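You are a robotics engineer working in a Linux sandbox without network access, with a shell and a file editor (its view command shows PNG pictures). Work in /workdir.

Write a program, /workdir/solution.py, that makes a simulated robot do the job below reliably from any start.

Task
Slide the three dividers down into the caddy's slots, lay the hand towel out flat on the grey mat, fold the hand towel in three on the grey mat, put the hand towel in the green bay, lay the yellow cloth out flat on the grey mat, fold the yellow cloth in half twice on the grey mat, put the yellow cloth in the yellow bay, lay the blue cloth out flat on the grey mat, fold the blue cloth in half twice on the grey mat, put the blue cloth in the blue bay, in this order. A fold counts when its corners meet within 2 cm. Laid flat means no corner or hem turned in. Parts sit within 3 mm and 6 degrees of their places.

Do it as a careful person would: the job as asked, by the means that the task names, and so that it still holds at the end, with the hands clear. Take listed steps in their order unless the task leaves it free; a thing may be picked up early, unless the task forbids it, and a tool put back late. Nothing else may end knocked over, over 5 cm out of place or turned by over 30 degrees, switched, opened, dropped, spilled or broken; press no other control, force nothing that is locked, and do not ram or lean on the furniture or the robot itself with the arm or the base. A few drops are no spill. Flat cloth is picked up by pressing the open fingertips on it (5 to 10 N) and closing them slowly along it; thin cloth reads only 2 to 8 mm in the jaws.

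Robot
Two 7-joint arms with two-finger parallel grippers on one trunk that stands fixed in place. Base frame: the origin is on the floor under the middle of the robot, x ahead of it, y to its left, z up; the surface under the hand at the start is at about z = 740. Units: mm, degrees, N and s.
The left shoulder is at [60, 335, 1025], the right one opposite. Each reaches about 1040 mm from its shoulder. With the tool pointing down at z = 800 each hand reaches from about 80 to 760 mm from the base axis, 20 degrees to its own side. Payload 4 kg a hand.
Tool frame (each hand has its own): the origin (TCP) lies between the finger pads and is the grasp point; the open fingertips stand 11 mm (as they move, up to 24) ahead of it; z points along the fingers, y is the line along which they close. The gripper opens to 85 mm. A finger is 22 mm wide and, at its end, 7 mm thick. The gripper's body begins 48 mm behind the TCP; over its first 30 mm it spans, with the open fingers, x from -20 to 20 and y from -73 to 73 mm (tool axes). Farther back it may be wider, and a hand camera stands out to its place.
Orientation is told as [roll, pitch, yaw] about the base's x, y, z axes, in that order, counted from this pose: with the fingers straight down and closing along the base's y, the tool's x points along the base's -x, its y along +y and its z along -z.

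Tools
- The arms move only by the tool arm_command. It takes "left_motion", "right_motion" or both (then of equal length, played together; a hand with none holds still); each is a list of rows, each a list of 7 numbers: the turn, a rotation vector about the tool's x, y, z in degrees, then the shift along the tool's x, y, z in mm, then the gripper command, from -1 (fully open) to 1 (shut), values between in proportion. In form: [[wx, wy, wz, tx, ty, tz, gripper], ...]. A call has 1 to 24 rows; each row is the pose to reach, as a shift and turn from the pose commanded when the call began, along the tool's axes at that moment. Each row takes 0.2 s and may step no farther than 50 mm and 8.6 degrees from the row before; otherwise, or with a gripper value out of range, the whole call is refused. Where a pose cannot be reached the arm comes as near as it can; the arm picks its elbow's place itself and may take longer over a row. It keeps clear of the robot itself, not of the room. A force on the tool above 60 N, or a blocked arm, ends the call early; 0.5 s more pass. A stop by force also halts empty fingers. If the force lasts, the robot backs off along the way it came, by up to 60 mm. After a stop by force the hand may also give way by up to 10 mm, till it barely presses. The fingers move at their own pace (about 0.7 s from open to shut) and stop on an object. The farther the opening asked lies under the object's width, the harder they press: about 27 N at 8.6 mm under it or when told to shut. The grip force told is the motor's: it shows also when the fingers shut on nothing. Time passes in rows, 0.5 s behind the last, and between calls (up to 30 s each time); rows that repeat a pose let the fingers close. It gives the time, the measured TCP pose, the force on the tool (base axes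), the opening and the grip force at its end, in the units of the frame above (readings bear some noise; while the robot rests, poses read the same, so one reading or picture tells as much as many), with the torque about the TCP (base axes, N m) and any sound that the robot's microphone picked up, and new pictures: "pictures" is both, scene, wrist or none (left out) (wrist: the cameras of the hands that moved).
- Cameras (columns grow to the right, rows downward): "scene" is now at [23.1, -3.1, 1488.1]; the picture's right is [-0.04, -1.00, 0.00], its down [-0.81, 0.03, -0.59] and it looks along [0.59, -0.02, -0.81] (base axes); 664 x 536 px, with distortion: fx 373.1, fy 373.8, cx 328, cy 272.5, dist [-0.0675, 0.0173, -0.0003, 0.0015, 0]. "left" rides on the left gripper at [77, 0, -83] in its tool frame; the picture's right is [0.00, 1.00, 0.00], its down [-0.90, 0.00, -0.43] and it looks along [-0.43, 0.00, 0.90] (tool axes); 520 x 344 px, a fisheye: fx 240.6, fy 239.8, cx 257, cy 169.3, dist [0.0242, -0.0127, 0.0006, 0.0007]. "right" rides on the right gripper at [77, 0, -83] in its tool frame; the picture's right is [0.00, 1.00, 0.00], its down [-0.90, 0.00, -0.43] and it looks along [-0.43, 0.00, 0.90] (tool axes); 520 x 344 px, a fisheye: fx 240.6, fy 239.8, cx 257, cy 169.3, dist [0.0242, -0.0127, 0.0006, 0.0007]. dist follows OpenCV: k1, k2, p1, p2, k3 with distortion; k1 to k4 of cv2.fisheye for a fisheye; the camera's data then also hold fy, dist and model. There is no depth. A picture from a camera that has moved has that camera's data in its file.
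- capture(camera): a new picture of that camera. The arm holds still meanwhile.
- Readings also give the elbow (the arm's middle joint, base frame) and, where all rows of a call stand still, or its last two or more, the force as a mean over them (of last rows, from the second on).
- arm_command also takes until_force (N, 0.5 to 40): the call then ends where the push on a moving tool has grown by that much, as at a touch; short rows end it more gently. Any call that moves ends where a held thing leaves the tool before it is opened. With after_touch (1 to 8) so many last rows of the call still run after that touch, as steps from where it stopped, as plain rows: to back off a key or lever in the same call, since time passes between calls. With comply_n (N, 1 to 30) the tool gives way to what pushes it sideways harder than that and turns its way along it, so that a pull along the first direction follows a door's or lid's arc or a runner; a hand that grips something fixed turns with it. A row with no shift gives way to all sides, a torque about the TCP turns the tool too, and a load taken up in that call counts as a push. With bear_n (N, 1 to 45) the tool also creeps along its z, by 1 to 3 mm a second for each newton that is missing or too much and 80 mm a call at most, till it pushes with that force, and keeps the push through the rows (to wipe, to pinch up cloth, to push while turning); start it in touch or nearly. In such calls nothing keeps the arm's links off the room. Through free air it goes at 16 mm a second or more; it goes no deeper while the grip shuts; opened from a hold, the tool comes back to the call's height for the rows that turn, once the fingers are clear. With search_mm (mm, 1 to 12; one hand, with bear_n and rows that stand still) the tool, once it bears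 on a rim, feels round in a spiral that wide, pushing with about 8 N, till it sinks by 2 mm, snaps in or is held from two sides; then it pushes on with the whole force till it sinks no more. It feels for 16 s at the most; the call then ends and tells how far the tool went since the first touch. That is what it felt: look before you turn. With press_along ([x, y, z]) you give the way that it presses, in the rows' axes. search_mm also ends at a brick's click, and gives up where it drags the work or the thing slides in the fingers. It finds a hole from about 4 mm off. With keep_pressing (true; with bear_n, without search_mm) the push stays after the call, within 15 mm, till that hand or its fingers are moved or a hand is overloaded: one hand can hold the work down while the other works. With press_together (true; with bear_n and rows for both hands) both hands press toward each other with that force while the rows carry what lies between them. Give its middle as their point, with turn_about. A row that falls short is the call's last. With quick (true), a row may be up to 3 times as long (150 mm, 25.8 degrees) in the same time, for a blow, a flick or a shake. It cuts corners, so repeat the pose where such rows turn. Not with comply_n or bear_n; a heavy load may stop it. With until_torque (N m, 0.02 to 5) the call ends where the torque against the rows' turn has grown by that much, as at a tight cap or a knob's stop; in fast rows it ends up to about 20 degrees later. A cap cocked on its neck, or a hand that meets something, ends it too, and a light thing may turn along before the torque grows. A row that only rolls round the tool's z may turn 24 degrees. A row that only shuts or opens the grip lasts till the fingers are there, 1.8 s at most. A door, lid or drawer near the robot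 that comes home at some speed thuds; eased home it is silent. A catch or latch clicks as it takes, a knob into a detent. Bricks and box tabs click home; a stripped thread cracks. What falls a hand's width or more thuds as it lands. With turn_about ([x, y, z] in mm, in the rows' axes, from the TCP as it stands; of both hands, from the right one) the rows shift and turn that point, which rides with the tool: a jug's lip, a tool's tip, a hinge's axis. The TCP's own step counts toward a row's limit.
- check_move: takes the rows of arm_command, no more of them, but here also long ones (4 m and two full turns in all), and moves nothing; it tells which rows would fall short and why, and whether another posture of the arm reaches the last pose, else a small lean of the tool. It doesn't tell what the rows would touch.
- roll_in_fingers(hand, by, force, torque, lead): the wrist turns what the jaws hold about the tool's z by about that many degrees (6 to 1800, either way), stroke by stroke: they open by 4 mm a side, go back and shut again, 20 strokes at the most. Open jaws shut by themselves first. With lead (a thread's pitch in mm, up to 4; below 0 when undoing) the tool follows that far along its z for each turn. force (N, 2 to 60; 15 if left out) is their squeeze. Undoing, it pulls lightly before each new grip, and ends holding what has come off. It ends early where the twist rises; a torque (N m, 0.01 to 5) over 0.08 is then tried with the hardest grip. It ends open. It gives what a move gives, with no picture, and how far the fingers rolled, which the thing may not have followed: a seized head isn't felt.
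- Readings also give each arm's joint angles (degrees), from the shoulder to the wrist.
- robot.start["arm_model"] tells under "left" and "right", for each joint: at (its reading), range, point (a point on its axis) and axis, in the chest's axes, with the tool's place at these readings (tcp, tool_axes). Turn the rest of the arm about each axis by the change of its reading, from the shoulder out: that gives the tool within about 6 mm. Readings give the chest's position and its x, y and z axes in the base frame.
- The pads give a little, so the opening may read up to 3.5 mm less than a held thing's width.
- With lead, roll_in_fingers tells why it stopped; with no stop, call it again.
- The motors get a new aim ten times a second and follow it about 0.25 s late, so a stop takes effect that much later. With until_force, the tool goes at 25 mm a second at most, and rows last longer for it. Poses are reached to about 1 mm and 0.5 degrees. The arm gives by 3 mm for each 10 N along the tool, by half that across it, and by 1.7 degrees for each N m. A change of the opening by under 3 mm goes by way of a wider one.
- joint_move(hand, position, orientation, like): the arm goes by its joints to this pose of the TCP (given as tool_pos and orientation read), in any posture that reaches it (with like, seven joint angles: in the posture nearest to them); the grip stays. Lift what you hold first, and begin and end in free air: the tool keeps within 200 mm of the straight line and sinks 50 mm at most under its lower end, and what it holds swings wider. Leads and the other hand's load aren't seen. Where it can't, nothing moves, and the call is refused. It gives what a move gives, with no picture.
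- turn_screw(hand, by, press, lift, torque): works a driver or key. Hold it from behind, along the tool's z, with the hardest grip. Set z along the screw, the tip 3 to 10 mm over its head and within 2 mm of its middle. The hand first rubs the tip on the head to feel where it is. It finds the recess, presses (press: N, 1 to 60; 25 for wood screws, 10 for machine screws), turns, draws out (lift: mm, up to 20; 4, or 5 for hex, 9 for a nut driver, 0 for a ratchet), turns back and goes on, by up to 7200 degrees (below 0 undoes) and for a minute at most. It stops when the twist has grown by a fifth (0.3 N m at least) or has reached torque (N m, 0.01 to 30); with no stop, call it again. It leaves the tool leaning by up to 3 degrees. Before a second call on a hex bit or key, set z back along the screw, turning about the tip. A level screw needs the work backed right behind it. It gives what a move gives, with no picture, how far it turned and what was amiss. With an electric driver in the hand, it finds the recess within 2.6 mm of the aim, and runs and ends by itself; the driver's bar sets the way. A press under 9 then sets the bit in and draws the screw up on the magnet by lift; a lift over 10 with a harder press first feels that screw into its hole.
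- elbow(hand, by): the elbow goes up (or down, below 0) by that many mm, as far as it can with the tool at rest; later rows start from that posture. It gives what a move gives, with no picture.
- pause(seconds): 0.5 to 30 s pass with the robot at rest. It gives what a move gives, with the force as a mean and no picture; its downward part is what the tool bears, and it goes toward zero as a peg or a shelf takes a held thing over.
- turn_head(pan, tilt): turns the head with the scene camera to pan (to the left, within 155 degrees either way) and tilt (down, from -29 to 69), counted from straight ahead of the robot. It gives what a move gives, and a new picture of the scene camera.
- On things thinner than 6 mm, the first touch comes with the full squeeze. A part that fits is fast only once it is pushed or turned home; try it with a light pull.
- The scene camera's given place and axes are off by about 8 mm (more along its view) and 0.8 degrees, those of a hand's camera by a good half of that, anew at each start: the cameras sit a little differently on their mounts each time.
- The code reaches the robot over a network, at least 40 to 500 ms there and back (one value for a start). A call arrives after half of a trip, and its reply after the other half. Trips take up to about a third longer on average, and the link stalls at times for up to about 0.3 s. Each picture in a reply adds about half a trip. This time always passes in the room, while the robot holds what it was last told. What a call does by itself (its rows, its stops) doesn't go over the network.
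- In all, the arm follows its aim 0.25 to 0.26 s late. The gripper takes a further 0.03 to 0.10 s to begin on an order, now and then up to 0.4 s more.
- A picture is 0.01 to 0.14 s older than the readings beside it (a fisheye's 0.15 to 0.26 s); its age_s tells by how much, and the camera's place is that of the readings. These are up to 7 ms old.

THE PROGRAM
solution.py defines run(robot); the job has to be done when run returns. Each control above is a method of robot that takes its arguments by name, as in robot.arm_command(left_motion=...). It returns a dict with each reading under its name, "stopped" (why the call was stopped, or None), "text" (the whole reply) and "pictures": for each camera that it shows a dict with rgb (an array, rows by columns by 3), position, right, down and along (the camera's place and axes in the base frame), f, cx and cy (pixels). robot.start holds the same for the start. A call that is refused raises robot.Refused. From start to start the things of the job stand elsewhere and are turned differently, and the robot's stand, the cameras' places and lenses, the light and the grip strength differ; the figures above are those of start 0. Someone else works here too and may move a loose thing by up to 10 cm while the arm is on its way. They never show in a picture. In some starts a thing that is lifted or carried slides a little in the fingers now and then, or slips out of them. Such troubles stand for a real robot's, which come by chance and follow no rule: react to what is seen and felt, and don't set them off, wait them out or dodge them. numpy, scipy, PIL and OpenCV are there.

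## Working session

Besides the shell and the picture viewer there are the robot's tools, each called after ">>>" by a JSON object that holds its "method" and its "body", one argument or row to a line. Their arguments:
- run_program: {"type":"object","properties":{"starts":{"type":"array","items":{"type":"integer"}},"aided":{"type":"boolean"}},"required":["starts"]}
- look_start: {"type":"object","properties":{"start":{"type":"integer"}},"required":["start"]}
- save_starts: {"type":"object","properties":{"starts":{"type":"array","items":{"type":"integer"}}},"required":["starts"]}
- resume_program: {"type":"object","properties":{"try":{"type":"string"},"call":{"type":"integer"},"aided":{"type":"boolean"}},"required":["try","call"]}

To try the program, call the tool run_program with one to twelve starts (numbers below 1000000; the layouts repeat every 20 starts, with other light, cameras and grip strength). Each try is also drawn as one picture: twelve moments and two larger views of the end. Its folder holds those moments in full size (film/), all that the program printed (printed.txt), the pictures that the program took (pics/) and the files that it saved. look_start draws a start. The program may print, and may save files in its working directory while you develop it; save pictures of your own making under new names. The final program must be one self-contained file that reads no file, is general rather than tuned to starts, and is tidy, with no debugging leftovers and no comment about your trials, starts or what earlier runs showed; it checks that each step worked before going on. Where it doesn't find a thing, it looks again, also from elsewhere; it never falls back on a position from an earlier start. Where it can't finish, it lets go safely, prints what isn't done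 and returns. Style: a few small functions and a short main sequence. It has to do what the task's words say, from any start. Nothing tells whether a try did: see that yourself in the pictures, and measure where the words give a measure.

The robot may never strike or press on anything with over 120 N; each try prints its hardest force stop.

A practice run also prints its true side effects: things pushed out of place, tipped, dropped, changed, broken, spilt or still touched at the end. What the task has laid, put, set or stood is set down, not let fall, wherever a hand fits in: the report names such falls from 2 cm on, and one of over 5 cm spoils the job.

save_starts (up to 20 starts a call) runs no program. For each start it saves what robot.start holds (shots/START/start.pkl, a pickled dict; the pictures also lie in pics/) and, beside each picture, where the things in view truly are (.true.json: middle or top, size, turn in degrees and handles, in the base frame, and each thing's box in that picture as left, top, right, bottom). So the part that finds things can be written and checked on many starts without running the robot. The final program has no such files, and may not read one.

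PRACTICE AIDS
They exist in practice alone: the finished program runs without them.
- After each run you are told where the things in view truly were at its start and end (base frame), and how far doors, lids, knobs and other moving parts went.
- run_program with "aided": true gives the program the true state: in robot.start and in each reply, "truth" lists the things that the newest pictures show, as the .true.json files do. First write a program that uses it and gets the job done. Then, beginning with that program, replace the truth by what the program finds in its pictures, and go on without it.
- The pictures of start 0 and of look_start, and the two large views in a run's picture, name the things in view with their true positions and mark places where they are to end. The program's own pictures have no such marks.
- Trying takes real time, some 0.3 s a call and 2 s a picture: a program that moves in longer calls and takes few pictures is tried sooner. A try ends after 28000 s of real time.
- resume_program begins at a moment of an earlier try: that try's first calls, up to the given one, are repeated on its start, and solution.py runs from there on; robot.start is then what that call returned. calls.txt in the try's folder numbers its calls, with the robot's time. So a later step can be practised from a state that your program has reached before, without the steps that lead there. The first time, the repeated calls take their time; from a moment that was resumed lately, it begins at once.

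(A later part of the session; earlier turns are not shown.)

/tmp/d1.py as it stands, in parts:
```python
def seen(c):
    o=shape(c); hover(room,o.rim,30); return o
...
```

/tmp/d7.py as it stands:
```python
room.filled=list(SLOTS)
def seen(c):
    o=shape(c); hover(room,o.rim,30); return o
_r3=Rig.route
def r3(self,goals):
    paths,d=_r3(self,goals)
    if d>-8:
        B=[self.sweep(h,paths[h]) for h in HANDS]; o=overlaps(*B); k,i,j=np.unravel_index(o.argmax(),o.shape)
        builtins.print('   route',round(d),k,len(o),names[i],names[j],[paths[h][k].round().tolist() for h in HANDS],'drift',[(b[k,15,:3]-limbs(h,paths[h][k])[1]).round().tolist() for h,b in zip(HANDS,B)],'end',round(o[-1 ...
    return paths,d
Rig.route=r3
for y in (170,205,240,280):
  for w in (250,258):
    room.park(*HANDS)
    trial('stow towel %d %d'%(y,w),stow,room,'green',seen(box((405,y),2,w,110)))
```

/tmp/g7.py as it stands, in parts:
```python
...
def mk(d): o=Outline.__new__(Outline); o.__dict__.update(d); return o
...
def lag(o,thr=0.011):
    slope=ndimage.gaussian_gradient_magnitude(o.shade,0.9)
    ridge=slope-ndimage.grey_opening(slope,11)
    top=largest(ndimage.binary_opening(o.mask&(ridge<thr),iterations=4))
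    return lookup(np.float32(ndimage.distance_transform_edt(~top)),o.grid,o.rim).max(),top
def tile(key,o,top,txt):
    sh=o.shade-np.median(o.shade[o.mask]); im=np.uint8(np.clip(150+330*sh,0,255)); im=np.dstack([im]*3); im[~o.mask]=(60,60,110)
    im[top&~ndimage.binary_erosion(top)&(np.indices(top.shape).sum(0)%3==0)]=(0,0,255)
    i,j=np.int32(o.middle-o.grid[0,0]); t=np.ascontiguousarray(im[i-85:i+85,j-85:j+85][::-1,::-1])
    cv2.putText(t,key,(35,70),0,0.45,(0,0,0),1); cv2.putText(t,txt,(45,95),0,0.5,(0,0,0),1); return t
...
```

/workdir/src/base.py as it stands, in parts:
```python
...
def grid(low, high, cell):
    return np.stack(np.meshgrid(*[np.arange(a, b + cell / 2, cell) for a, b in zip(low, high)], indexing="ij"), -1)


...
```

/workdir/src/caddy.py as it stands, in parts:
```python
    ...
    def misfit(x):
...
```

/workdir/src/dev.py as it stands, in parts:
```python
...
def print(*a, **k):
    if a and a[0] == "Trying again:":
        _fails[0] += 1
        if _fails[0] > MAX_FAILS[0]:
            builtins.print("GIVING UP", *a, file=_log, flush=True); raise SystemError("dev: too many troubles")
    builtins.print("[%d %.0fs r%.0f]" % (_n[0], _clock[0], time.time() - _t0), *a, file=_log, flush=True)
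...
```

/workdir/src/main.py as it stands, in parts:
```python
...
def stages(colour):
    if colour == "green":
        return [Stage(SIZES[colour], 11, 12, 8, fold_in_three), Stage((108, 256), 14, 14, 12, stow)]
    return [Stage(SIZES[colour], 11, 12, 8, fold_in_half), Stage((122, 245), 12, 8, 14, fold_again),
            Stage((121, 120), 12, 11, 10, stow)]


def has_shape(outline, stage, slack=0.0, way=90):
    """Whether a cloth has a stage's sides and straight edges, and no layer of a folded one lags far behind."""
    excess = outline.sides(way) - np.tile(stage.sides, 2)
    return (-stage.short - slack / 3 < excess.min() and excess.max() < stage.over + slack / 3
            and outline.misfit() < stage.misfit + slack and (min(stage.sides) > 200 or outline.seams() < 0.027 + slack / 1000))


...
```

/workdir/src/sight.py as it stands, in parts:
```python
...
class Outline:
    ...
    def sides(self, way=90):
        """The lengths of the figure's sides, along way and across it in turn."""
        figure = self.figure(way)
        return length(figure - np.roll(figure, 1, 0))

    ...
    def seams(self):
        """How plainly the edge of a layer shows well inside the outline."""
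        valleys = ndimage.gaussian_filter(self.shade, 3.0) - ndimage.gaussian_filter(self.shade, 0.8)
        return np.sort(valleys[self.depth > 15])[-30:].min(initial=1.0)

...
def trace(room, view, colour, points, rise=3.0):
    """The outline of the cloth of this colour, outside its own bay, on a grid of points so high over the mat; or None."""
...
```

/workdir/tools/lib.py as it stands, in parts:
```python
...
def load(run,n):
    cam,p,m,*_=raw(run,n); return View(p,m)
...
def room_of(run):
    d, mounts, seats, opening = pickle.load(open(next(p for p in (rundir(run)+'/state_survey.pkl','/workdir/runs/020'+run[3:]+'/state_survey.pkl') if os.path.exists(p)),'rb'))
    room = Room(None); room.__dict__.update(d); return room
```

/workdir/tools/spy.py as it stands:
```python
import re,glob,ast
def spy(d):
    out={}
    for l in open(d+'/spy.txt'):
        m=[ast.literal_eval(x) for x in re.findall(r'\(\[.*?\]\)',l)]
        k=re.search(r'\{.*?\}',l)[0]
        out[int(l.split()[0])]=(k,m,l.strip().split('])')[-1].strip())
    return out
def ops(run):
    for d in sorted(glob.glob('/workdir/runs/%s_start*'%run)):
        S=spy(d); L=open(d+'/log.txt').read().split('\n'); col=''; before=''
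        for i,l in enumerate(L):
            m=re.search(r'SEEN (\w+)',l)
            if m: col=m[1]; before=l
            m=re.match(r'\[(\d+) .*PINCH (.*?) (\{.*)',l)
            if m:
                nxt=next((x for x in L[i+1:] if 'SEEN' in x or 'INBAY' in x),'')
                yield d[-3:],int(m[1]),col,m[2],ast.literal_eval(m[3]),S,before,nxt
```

View /workdir/view/m.png

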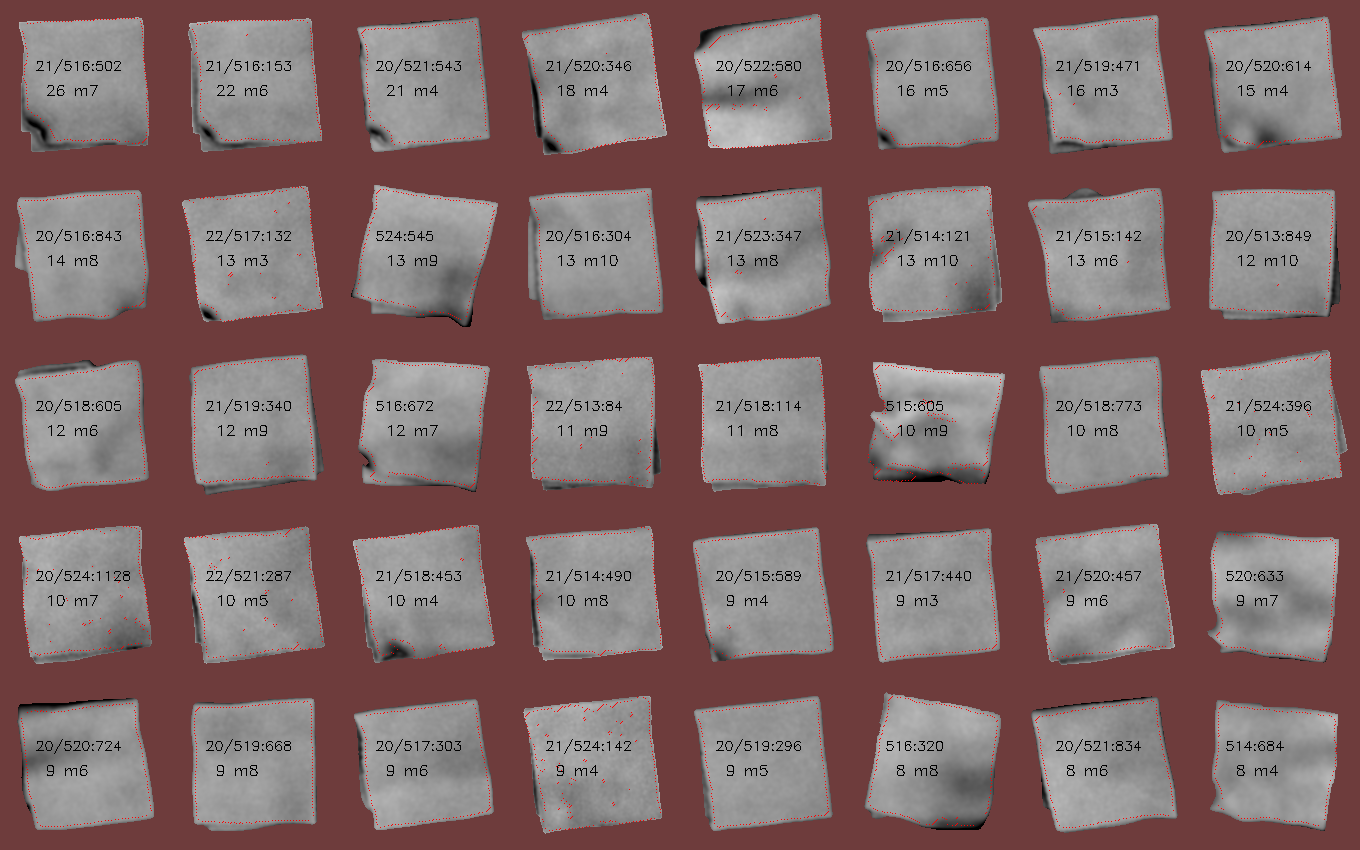

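```bash
cd /workdir && cat > /tmp/g8.py <<'E'
import re
__name__='x'
exec(open('/tmp/g7.py').read())
out=[]
for run in ('020','021','022'):
    for d in sorted(glob.glob('/workdir/runs/%s_start*'%run)):
        name=d.split('/')[-1]; room=room_of(name); seen=[]
        for l in open(d+'/log.txt'):
            m=re.match(r'\[(\d+) .*SEEN (\w+) after (.*?) \[.* at \[(.*?)\]',l)
            if m: seen.append(m)
        def tr(m,rise,h):
            mid=np.array(m[4].split(),float)
            return trace(room,load(name,int(m[1])),m[2],grid(mid-h,mid+h,1.0),rise)
        for i,m in enumerate(seen):
            key=run[1:]+'/'+name[-3:]+':'+m[1]
            if m[3]=='F2' and seen[i-1][3]=='F1':
                out.append((key,m[2],[tr(seen[i-2],1.5,170).__dict__,tr(seen[i-1],3,160).__dict__,tr(m,6,150).__dict__]))
            if m[3]=='F3': out.append((key,m[2],[tr(seen[i-1],3,230).__dict__,tr(m,9,190).__dict__]))
pickle.dump(out,open('/tmp/chains.pkl','wb')); print(len(out))
E
python3 /tmp/g8.py; cat > /tmp/g9.py <<'E'
__name__='x'
exec(open('/tmp/g7.py').read())
C=[(a,b,[mk(d) for d in c]) for a,b,c in pickle.load(open('/tmp/chains.pkl','rb'))]
def pic(o,h,w,txt,sc=1):
    sh=o.shade-np.median(o.shade[o.mask]); im=np.uint8(np.clip(150+330*sh,0,255)); im=np.dstack([im]*3); im[~o.mask]=(60,60,110)
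    i,j=np.int32(o.middle-o.grid[0,0]); t=np.ascontiguousarray(im[i-h:i+h,j-w:j+w][::-1,::-1]); t=cv2.resize(t,None,fx=sc,fy=sc,interpolation=cv2.INTER_AREA)
    cv2.putText(t,txt,(30,85),0,0.45,(0,0,0),1); return t
rows=[]
for key,colour,os_ in C:
    if colour=='green': print(key,'towel ok',has_shape(os_[1],stages(colour)[1]),'lag %.0f'%lag(os_[1])[0]); continue
    f,a,b=os_
    if has_shape(b,stages(colour)[2]):
        rows.append((lag(a)[0],lag(b)[0],key,os_))
rows.sort(key=lambda r:-max(r[:2])); print([(round(r[0]),round(r[1])) for r in rows])
cols=[np.vstack([pic(f,150,150,key,160/300),pic(a,140,80,'%.0f'%la),pic(b,80,80,'%.0f'%lb)]) for la,lb,key,(f,a,b) in rows[:18]]
cv2.imwrite('/workdir/view/m.png',np.vstack([np.hstack(cols[:9]),np.hstack(cols[9:])]))
E
python3 /tmp/g9.py
```

```text
Traceback (most recent call last):
  File "/tmp/g8.py", line 18, in <module>
    if m[3]=='F3': out.append((key,m[2],[tr(seen[i-1],3,230).__dict__,tr(m,9,190).__dict__]))
                                         ^^^^^^^^^^^^^^^^^^^^^^^^^^^^
AttributeError: 'NoneType' object has no attribute '__dict__'. Did you mean: '__dir__'?
Traceback (most recent call last):
  File "/tmp/g9.py", line 3, in <module>
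    C=[(a,b,[mk(d) for d in c]) for a,b,c in pickle.load(open('/tmp/chains.pkl','rb'))]
                                                         ~~~~^^^^^^^^^^^^^^^^^^^^^^^^
FileNotFoundError: [Errno 2] No such file or directory: '/tmp/chains.pkl'
```

View /workdir/view/m.png

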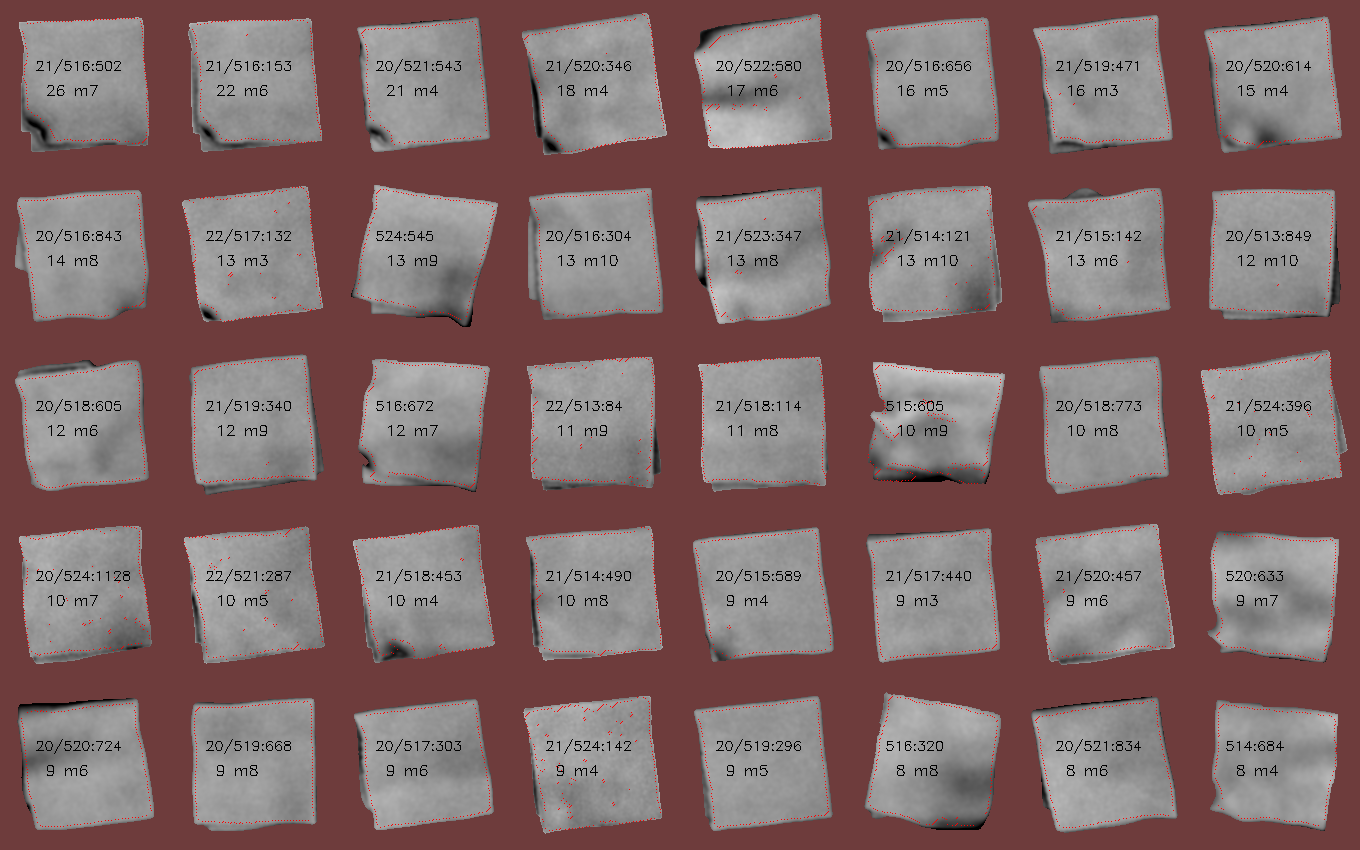

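```bash
cd /workdir && sed -i "s/if m\[3\]=='F3': out/if m[3]=='F3' and tr(seen[i-1],3,230) and tr(m,9,190): out/; s/and seen\[i-1\]\[3\]=='F1':/and seen[i-1][3]=='F1' and tr(seen[i-2],1.5,170):/" /tmp/g8.py && python3 /tmp/g8.py && python3 /tmp/g9.py
```

```text
113
20/513:189 towel ok True lag 12
20/513:459 towel ok False lag 11
20/513:551 towel ok True lag 11
20/515:141 towel ok False lag 10
20/515:325 towel ok True lag 10
20/516:167 towel ok True lag 11
20/517:200 towel ok True lag 19
20/519:179 towel ok True lag 12
20/520:222 towel ok True lag 10
20/523:163 towel ok True lag 7
20/524:200 towel ok False lag 15
20/524:286 towel ok True lag 16
[(23, 26), (16, 22), (18, 21), (19, 6), (11, 18), (7, 17), (17, 16), (9, 16), (12, 15), (5, 14), (11, 13), (5, 13), (13, 7), (13, 7), (12, 13), (7, 13), (5, 13), (8, 12), (6, 12), (7, 12), (11, 9), (6, 11), (7, 11), (11, 10), (8, 10), (10, 9), (5, 10), (10, 7), (5, 10), (7, 10), (8, 10), (9, 9), (6, 9), (9, 9), (5, 9), (5, 9), (9, 8), (5, 9), (6, 8), (7, 8), (8, 8), (5, 8), (8, 4), (5, 7), (5, 7), (6, 7), (6, 7), (5, 7), (6, 7), (6, 7), (7, 6), (6, 6), (6, 6), (6, 6), (6, 6), (5, 6), (6, 6), (6, 6), (5, 6), (5, 5), (4, 4)]
```

View /workdir/view/m.png

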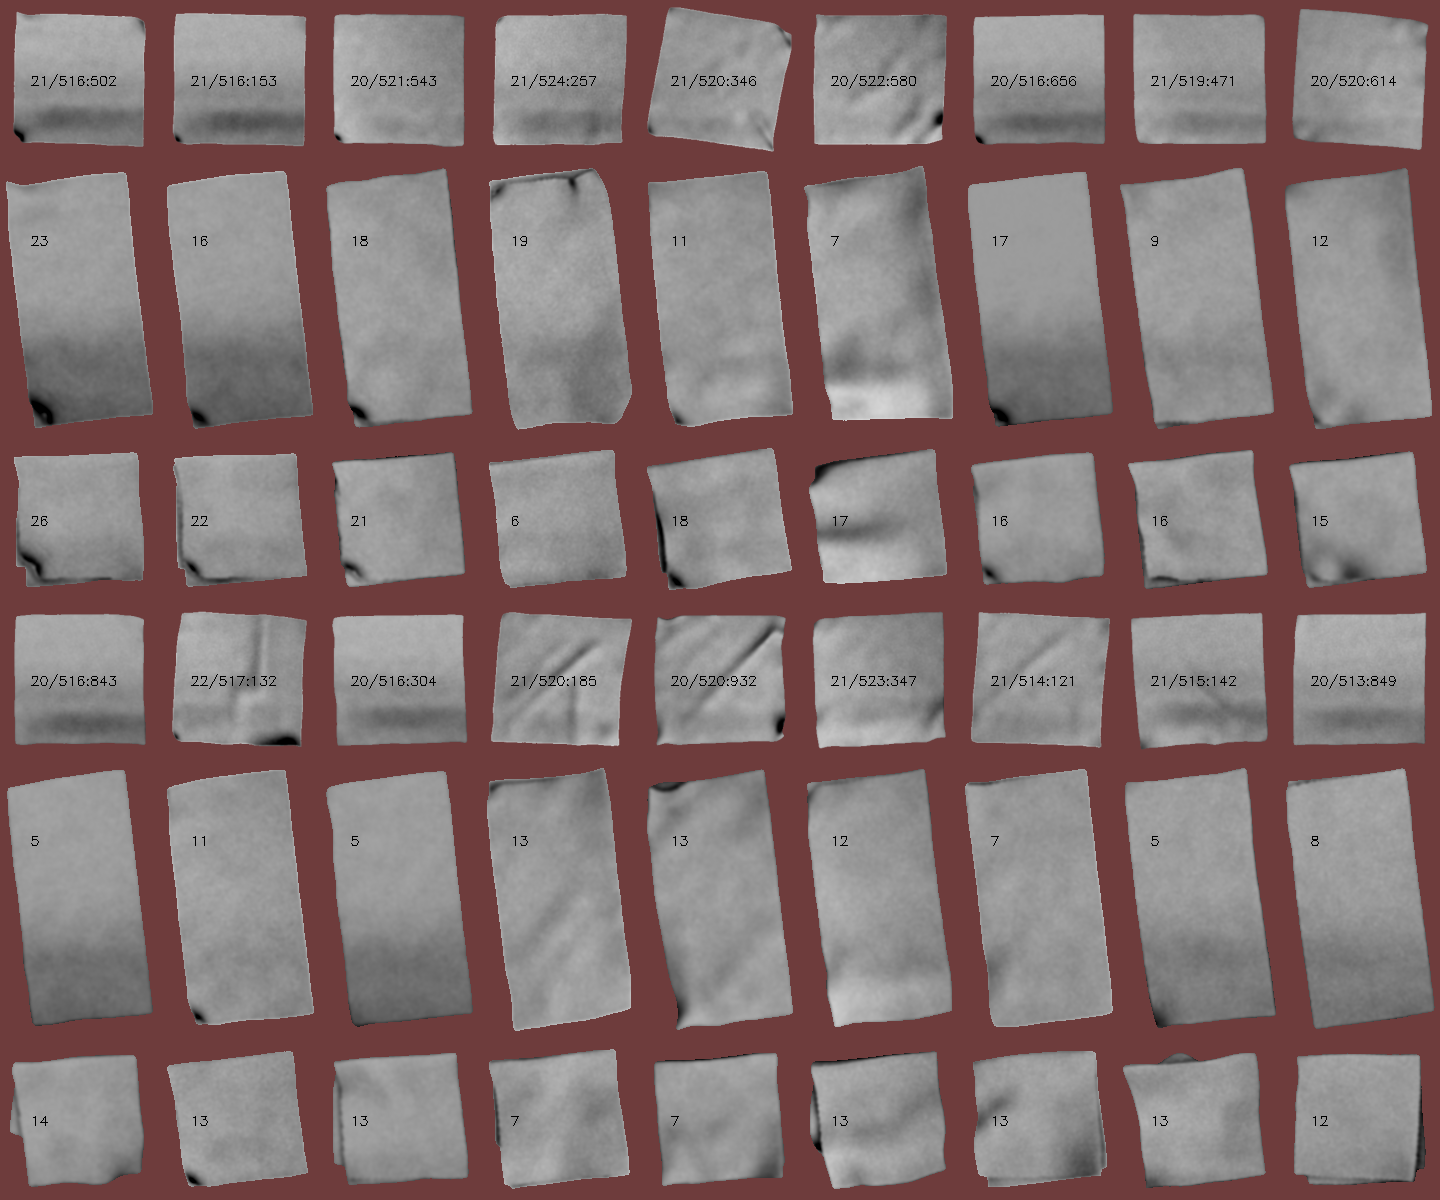

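```bash
cd /workdir && cat > /tmp/g10.py <<'E'
__name__='x'
exec(open('/tmp/g7.py').read())
C=[(a,b,[mk(d) for d in c]) for a,b,c in pickle.load(open('/tmp/chains.pkl','rb'))]
tiles=[]
for key,tag,colour,o in S:
    st=stages(colour)[2]; ex=o.sides()-np.tile(st.sides,2)
    if -st.short-3<ex.min() and ex.max()<st.over+3 and o.misfit()<st.misfit+3:
        l,top=lag(o)
        if o.seams()>0.02 or l>17: print(key,tag,'seams %.3f lag %.0f'%(o.seams(),l)); tiles.append(tile(key,o,top,'%.0f s%.0f'%(l,1000*o.seams())))
tiles+=[tiles[0]*0]*(-len(tiles)%8)
cv2.imwrite('/workdir/view/m.png',np.vstack([np.hstack(tiles[i:i+8]) for i in range(0,len(tiles),8)]))
E
python3 /tmp/g10.py
```

```text
519:315 bay seams 0.036 lag 27
521:559 bay seams 0.011 lag 21
20/518:480 F2 seams 0.053 lag 16
20/521:543 F2 seams 0.011 lag 21
21/516:153 F2 seams 0.013 lag 22
21/516:502 F2 seams 0.013 lag 26
21/518:380 F2 seams 0.015 lag 21
21/520:96 F2 seams 0.022 lag 21
21/520:346 F2 seams 0.012 lag 18
22/517:426 F2 seams 0.014 lag 18
22/518:367 F2 seams 0.011 lag 18
```

View /workdir/view/m.png

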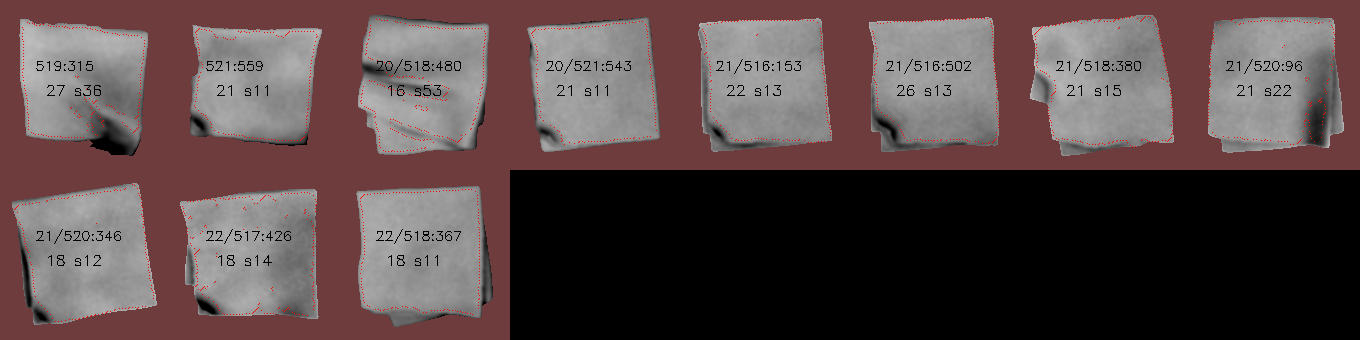

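```bash
cd /workdir && cat > /tmp/w1.py <<'E'
exec(open('/workdir/tools/spy.py').read())
import numpy as np, collections
B=collections.defaultdict(list)
for run in ('020','021','022'):
    for st,n,col,tag,p,S,before,nxt in ops(run):
        ws=[(m[3],m[4]) for m in S[n][1]]
        if tag.startswith('S') and col=='green': print('towel stow',st,[round(w+0.06*g,1) for w,g in ws])
        if not tag.startswith(('sp','fetch')): continue
        w=min(w+0.03*g for w,g in ws); w0=min(w for w,g in ws)
        if w0<=0.7 or w0>30: B[col=='green','miss'].append((1,0)); continue
        k=int(re.match(r'\[(\d+)',nxt)[1]) if nxt else n+6
        lost=any('left the tool' in S[j][2] for j in range(n+1,k) if j in S)
        a,b=(float(re.search(r'share ([\d.]+)',x)[1]) if 'share' in x else np.nan for x in (before,nxt))
        B[col=='green',min(round(w*2)/2,5)].append((lost,b-a))
for k in sorted(B,key=str): print(k,len(B[k]),np.nanmean(B[k],0).round(2))
E
python3 /tmp/w1.py; cat /tmp/d6.py; cat tools/dry.py | head -60
```

```text
towel stow 513 [13.5, 16.0]
towel stow 514 [12.4, 13.2]
towel stow 515 [14.2, 12.8]
towel stow 516 [16.3, 11.2]
towel stow 517 [11.5, 12.0]
towel stow 518 [14.1, 14.5]
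towel stow 519 [15.9, 16.4]
towel stow 520 [11.0, 15.0]
towel stow 521 [13.5, 13.1]
towel stow 522 [11.5, 14.7]
towel stow 523 [16.8, 11.2]
towel stow 524 [12.4, 13.4]
(False, 'miss') 73 [1. 0.]
(False, 1.0) 1 [1.   0.02]
(False, 1.5) 4 [ 0.75 -0.06]
(False, 2.0) 48 [0.29 0.08]
(False, 2.5) 107 [0.07 0.12]
(False, 3.0) 363 [0.   0.12]
(False, 3.5) 212 [0.01 0.09]
(False, 4.0) 91 [0.   0.07]
(False, 4.5) 43 [0.   0.07]
(False, 5) 102 [0.02 0.06]
(True, 'miss') 3 [1. 0.]
(True, 3.5) 4 [0.25 0.08]
(True, 4.0) 2 [0.  0.2]
(True, 4.5) 2 [ 0.5  -0.03]
(True, 5) 79 [0.   0.11]
room.filled=list(SLOTS)
def seen(c):
    o=shape(c); hover(room,o.rim,30); return o
_p2=pinch
def pinch(room,aims,*a,**k):
    _p2(room,aims,*a,**k); builtins.print('     pinch',[(h[0],room.rig.pose(h)[[0,1,4,5]].round().tolist(),round(room.rig.last[h+'_joint angles'][6])) for h in aims])
_g=Rig.grip
_l2=lay
def lay(room,steps,*a,**k):
    c=carry
    def cc(room,steps,*a,**k):
        r=c(room,steps,*a,**k); builtins.print('     end  ',[(h[0],room.rig.pose(h).round().tolist(),round(room.rig.last[h+'_joint angles'][6])) for h in steps[0]]); return r
    globals()['carry']=cc
    try: _l2(room,steps,*a,**k)
    finally: globals()['carry']=c
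exec(open("/tmp/d7.py").read().split("for y in")[0])
for dx,turn in ((0,0),):
    room.caddy=np.array([442+dx,-165+dx,turn],float); room.map_mat(View(scene[1])); room.blocked[(TABLE[...,0]<575)&(TABLE[...,0]>255+dx)&(TABLE[...,1]>-60)&(TABLE[...,1]<500)]=False; room.blocked|=room.in_caddy(TABLE,3)
    builtins.print('caddy',room.caddy)
    trial('F1',fold_in_half,room,'blue',seen(box((405,235+dx),5,245,245)))
    trial('F2',fold_again,room,'blue',seen(box((405,190+dx),7,245,122)))
    for col in ('yellow','blue'): trial('stow '+col,stow,room,col,seen(box((405,175+dx),7,122,122)))
    if dx==0==turn:
        trial('F3',fold_in_three,room,'green',seen(box((405,290),2,246,346)))
        trial('stow towel',stow,room,'green',seen(box((405,205),2,250,110)))
        trial('smooth',smooth_corner,room,'blue',seen(box((405,235),5,245,245)))
# kinematic dry run with predicted elbows and synthetic outlines: finds coding errors, awkward plans and arm clashes
import sys, os, pickle, glob, time, numpy as np
os.makedirs('/tmp/dry_start208', exist_ok=True); os.chdir('/tmp/dry_start208')
exec(open('/workdir/solution.py').read().replace('def run(', 'def run_('))
def raw(run, n): return pickle.load(open('/workdir/runs/%s/v/%04d.pkl'%(run,n),'rb'))
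ST = pickle.load(open(glob.glob('/workdir/shots/*/start.pkl')[0],'rb'))
class Fake:
    Refused = KeyError
    def __init__(s):
        s.st = dict(ST); s.start = s.st; s.st['text']='clock'; s.worst = -99; s.low = 99
        s.arms = {h: Arm(ST['arm_model'][h], ST['chest position']) for h in HANDS}
    def pose(s, h): return np.array([*s.st[h+'_tool_pos'],*s.st[h+'_orientation']])
    def ik(s, h, pose, angles, n=3):
        a = s.arms[h]
        for _ in range(n):
            frames=[np.eye(3)]
            for turn in Rotation.from_rotvec(a.axes*(angles-a.zero)[:,None],degrees=True).as_matrix(): frames.append(frames[-1]@turn)
            points=np.einsum("nij,nj->ni",frames,a.links).cumsum(0); axes=np.einsum("nij,nj->ni",frames[:-1],a.axes)
            rates=np.vstack([np.cross(axes,points[-1]-points[:-1]).T/300,axes.T])
            error=np.array([*(pose[:3]-points[-1])/300,*Rotation.from_matrix(tool_axes(pose)@(frames[-1]@a.tool).T).as_rotvec()])
            angles=angles+np.degrees(rates.T@np.linalg.solve(rates@rates.T+2e-3*np.eye(6),error)).clip(-12,12); angles=np.clip(angles,*a.stops)
        s.st[h+'_joint angles']=list(angles); s.st[h+'_elbow']=list(points[3]); s.st[h+'_tool_pos']=list(pose[:3]); s.st[h+'_orientation']=list(wrap(pose[3:]))
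        if abs(angles[6])>172 or 300*length(error[:3])>12: print('DRY limit', h, pose.round(), angles.round(), round(300*length(error[:3])))
    def out(s, dt): s.st = dict(s.st, clock=s.st['clock']+dt, stopped=None); return s.st
    def joint_move(s, hand, position, orientation, like):
        s.ik(hand, np.array([*position,*orientation]), np.array(like), 30); return s.out(4)
    def arm_command(s, **k):
        hs=[h for h in HANDS if h+'_motion' in k]; p0={h:s.pose(h) for h in hs}; n=len(k[hs[0]+'_motion']); assert n<=24
        if k.get('until_force')==2: n=min(n,2)
        for i in range(n):
            for h in hs:
                r=np.array(k[h+'_motion'][i]); A=tool_axes(p0[h])
                R=A@Rotation.from_rotvec(r[:3],degrees=True).as_matrix()@np.diag([-1,1,-1])
                s.ik(h,np.array([*(p0[h][:3]+A@r[3:6]),*Rotation.from_matrix(R).as_euler('xyz',degrees=True)]),np.array(s.st[h+'_joint angles']))
                s.st[h+'_width']=max(5.5,(1-r[6])*42.5)
            s.worst=max(s.worst,overlaps(*[balls(h,s.pose(h),np.array(s.st[h+'_elbow'])-limbs(h,s.pose(h))[1]) for h in HANDS]).max())
        return s.out(0.2*n+0.8)
    def elbow(s,hand,by):
        pose=s.pose(hand); like=[-SIDE[hand]*bearing(pose[:2]-SHOULDER[hand][:2])-10,35,-12,85,5,60,185-wind(hand,pose)]
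        now=np.array(s.st[hand+'_joint angles']); d=length(np.array(s.st[hand+'_elbow'])-limbs(hand,pose)[1]); s.ik(hand,pose,np.array(like),30)
        good=np.array(s.st[hand+'_joint angles']); s.ik(hand,pose,good+(now-good)*min(55/d,1),10); return s.out(2)
    def pause(s,**k): return s.out(1)
    def turn_head(s,**k): return s.out(1)
fake=Fake(); room=load_state(Spy(fake),'/workdir/runs/010_start208/state_survey.pkl'); rig=room.rig
scene=raw('010_start208',3) if raw('010_start208',3)[0]=='scene' else None
nums=sorted(int(f[-8:-4]) for f in glob.glob('/workdir/runs/010_start208/v/*.pkl'))
scene=next(raw('010_start208',n) for n in nums if raw('010_start208',n)[0]=='scene')
Rig.picture=lambda self,camera: scene[1]
room.map_mat(View(scene[1])); room.sure=True; room.sight_caddy=lambda hand: View(scene[1])
def shape(corners):
    corners=np.array(corners,float); pts=grid(corners.min(0)-30,corners.max(0)+30,1.0)
    m=cv2.fillPoly(np.zeros(pts.shape[:2],np.uint8),[np.int32((corners-pts[0,0])[:,::-1])],1)>0
    o=Outline(m,pts,np.full((*m.shape,3),100.)); o.view=View(scene[1]); LAST[0]=o; return o
def trial(name, f, *a):
    fake.worst=-99; t=time.time(); c=fake.st['clock']
    try: r=f(*a); r=None if r is None else (np.min(r,0).round(),np.max(r,0).round())
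    except Trouble as e: r='TROUBLE %s'%e; put_down(room,'blue')
    builtins.print(name,r,'overlap',round(fake.worst),'robot s',round(fake.st['clock']-c),'cpu',round(time.time()-t,1))
names=['tcp','g+','g-','cam','body','conn','b2','b3','b4','wr','f1','f2','f3','f4','f5','elb','sh','u1','u2','u3']
def _c2(self, goals):
```

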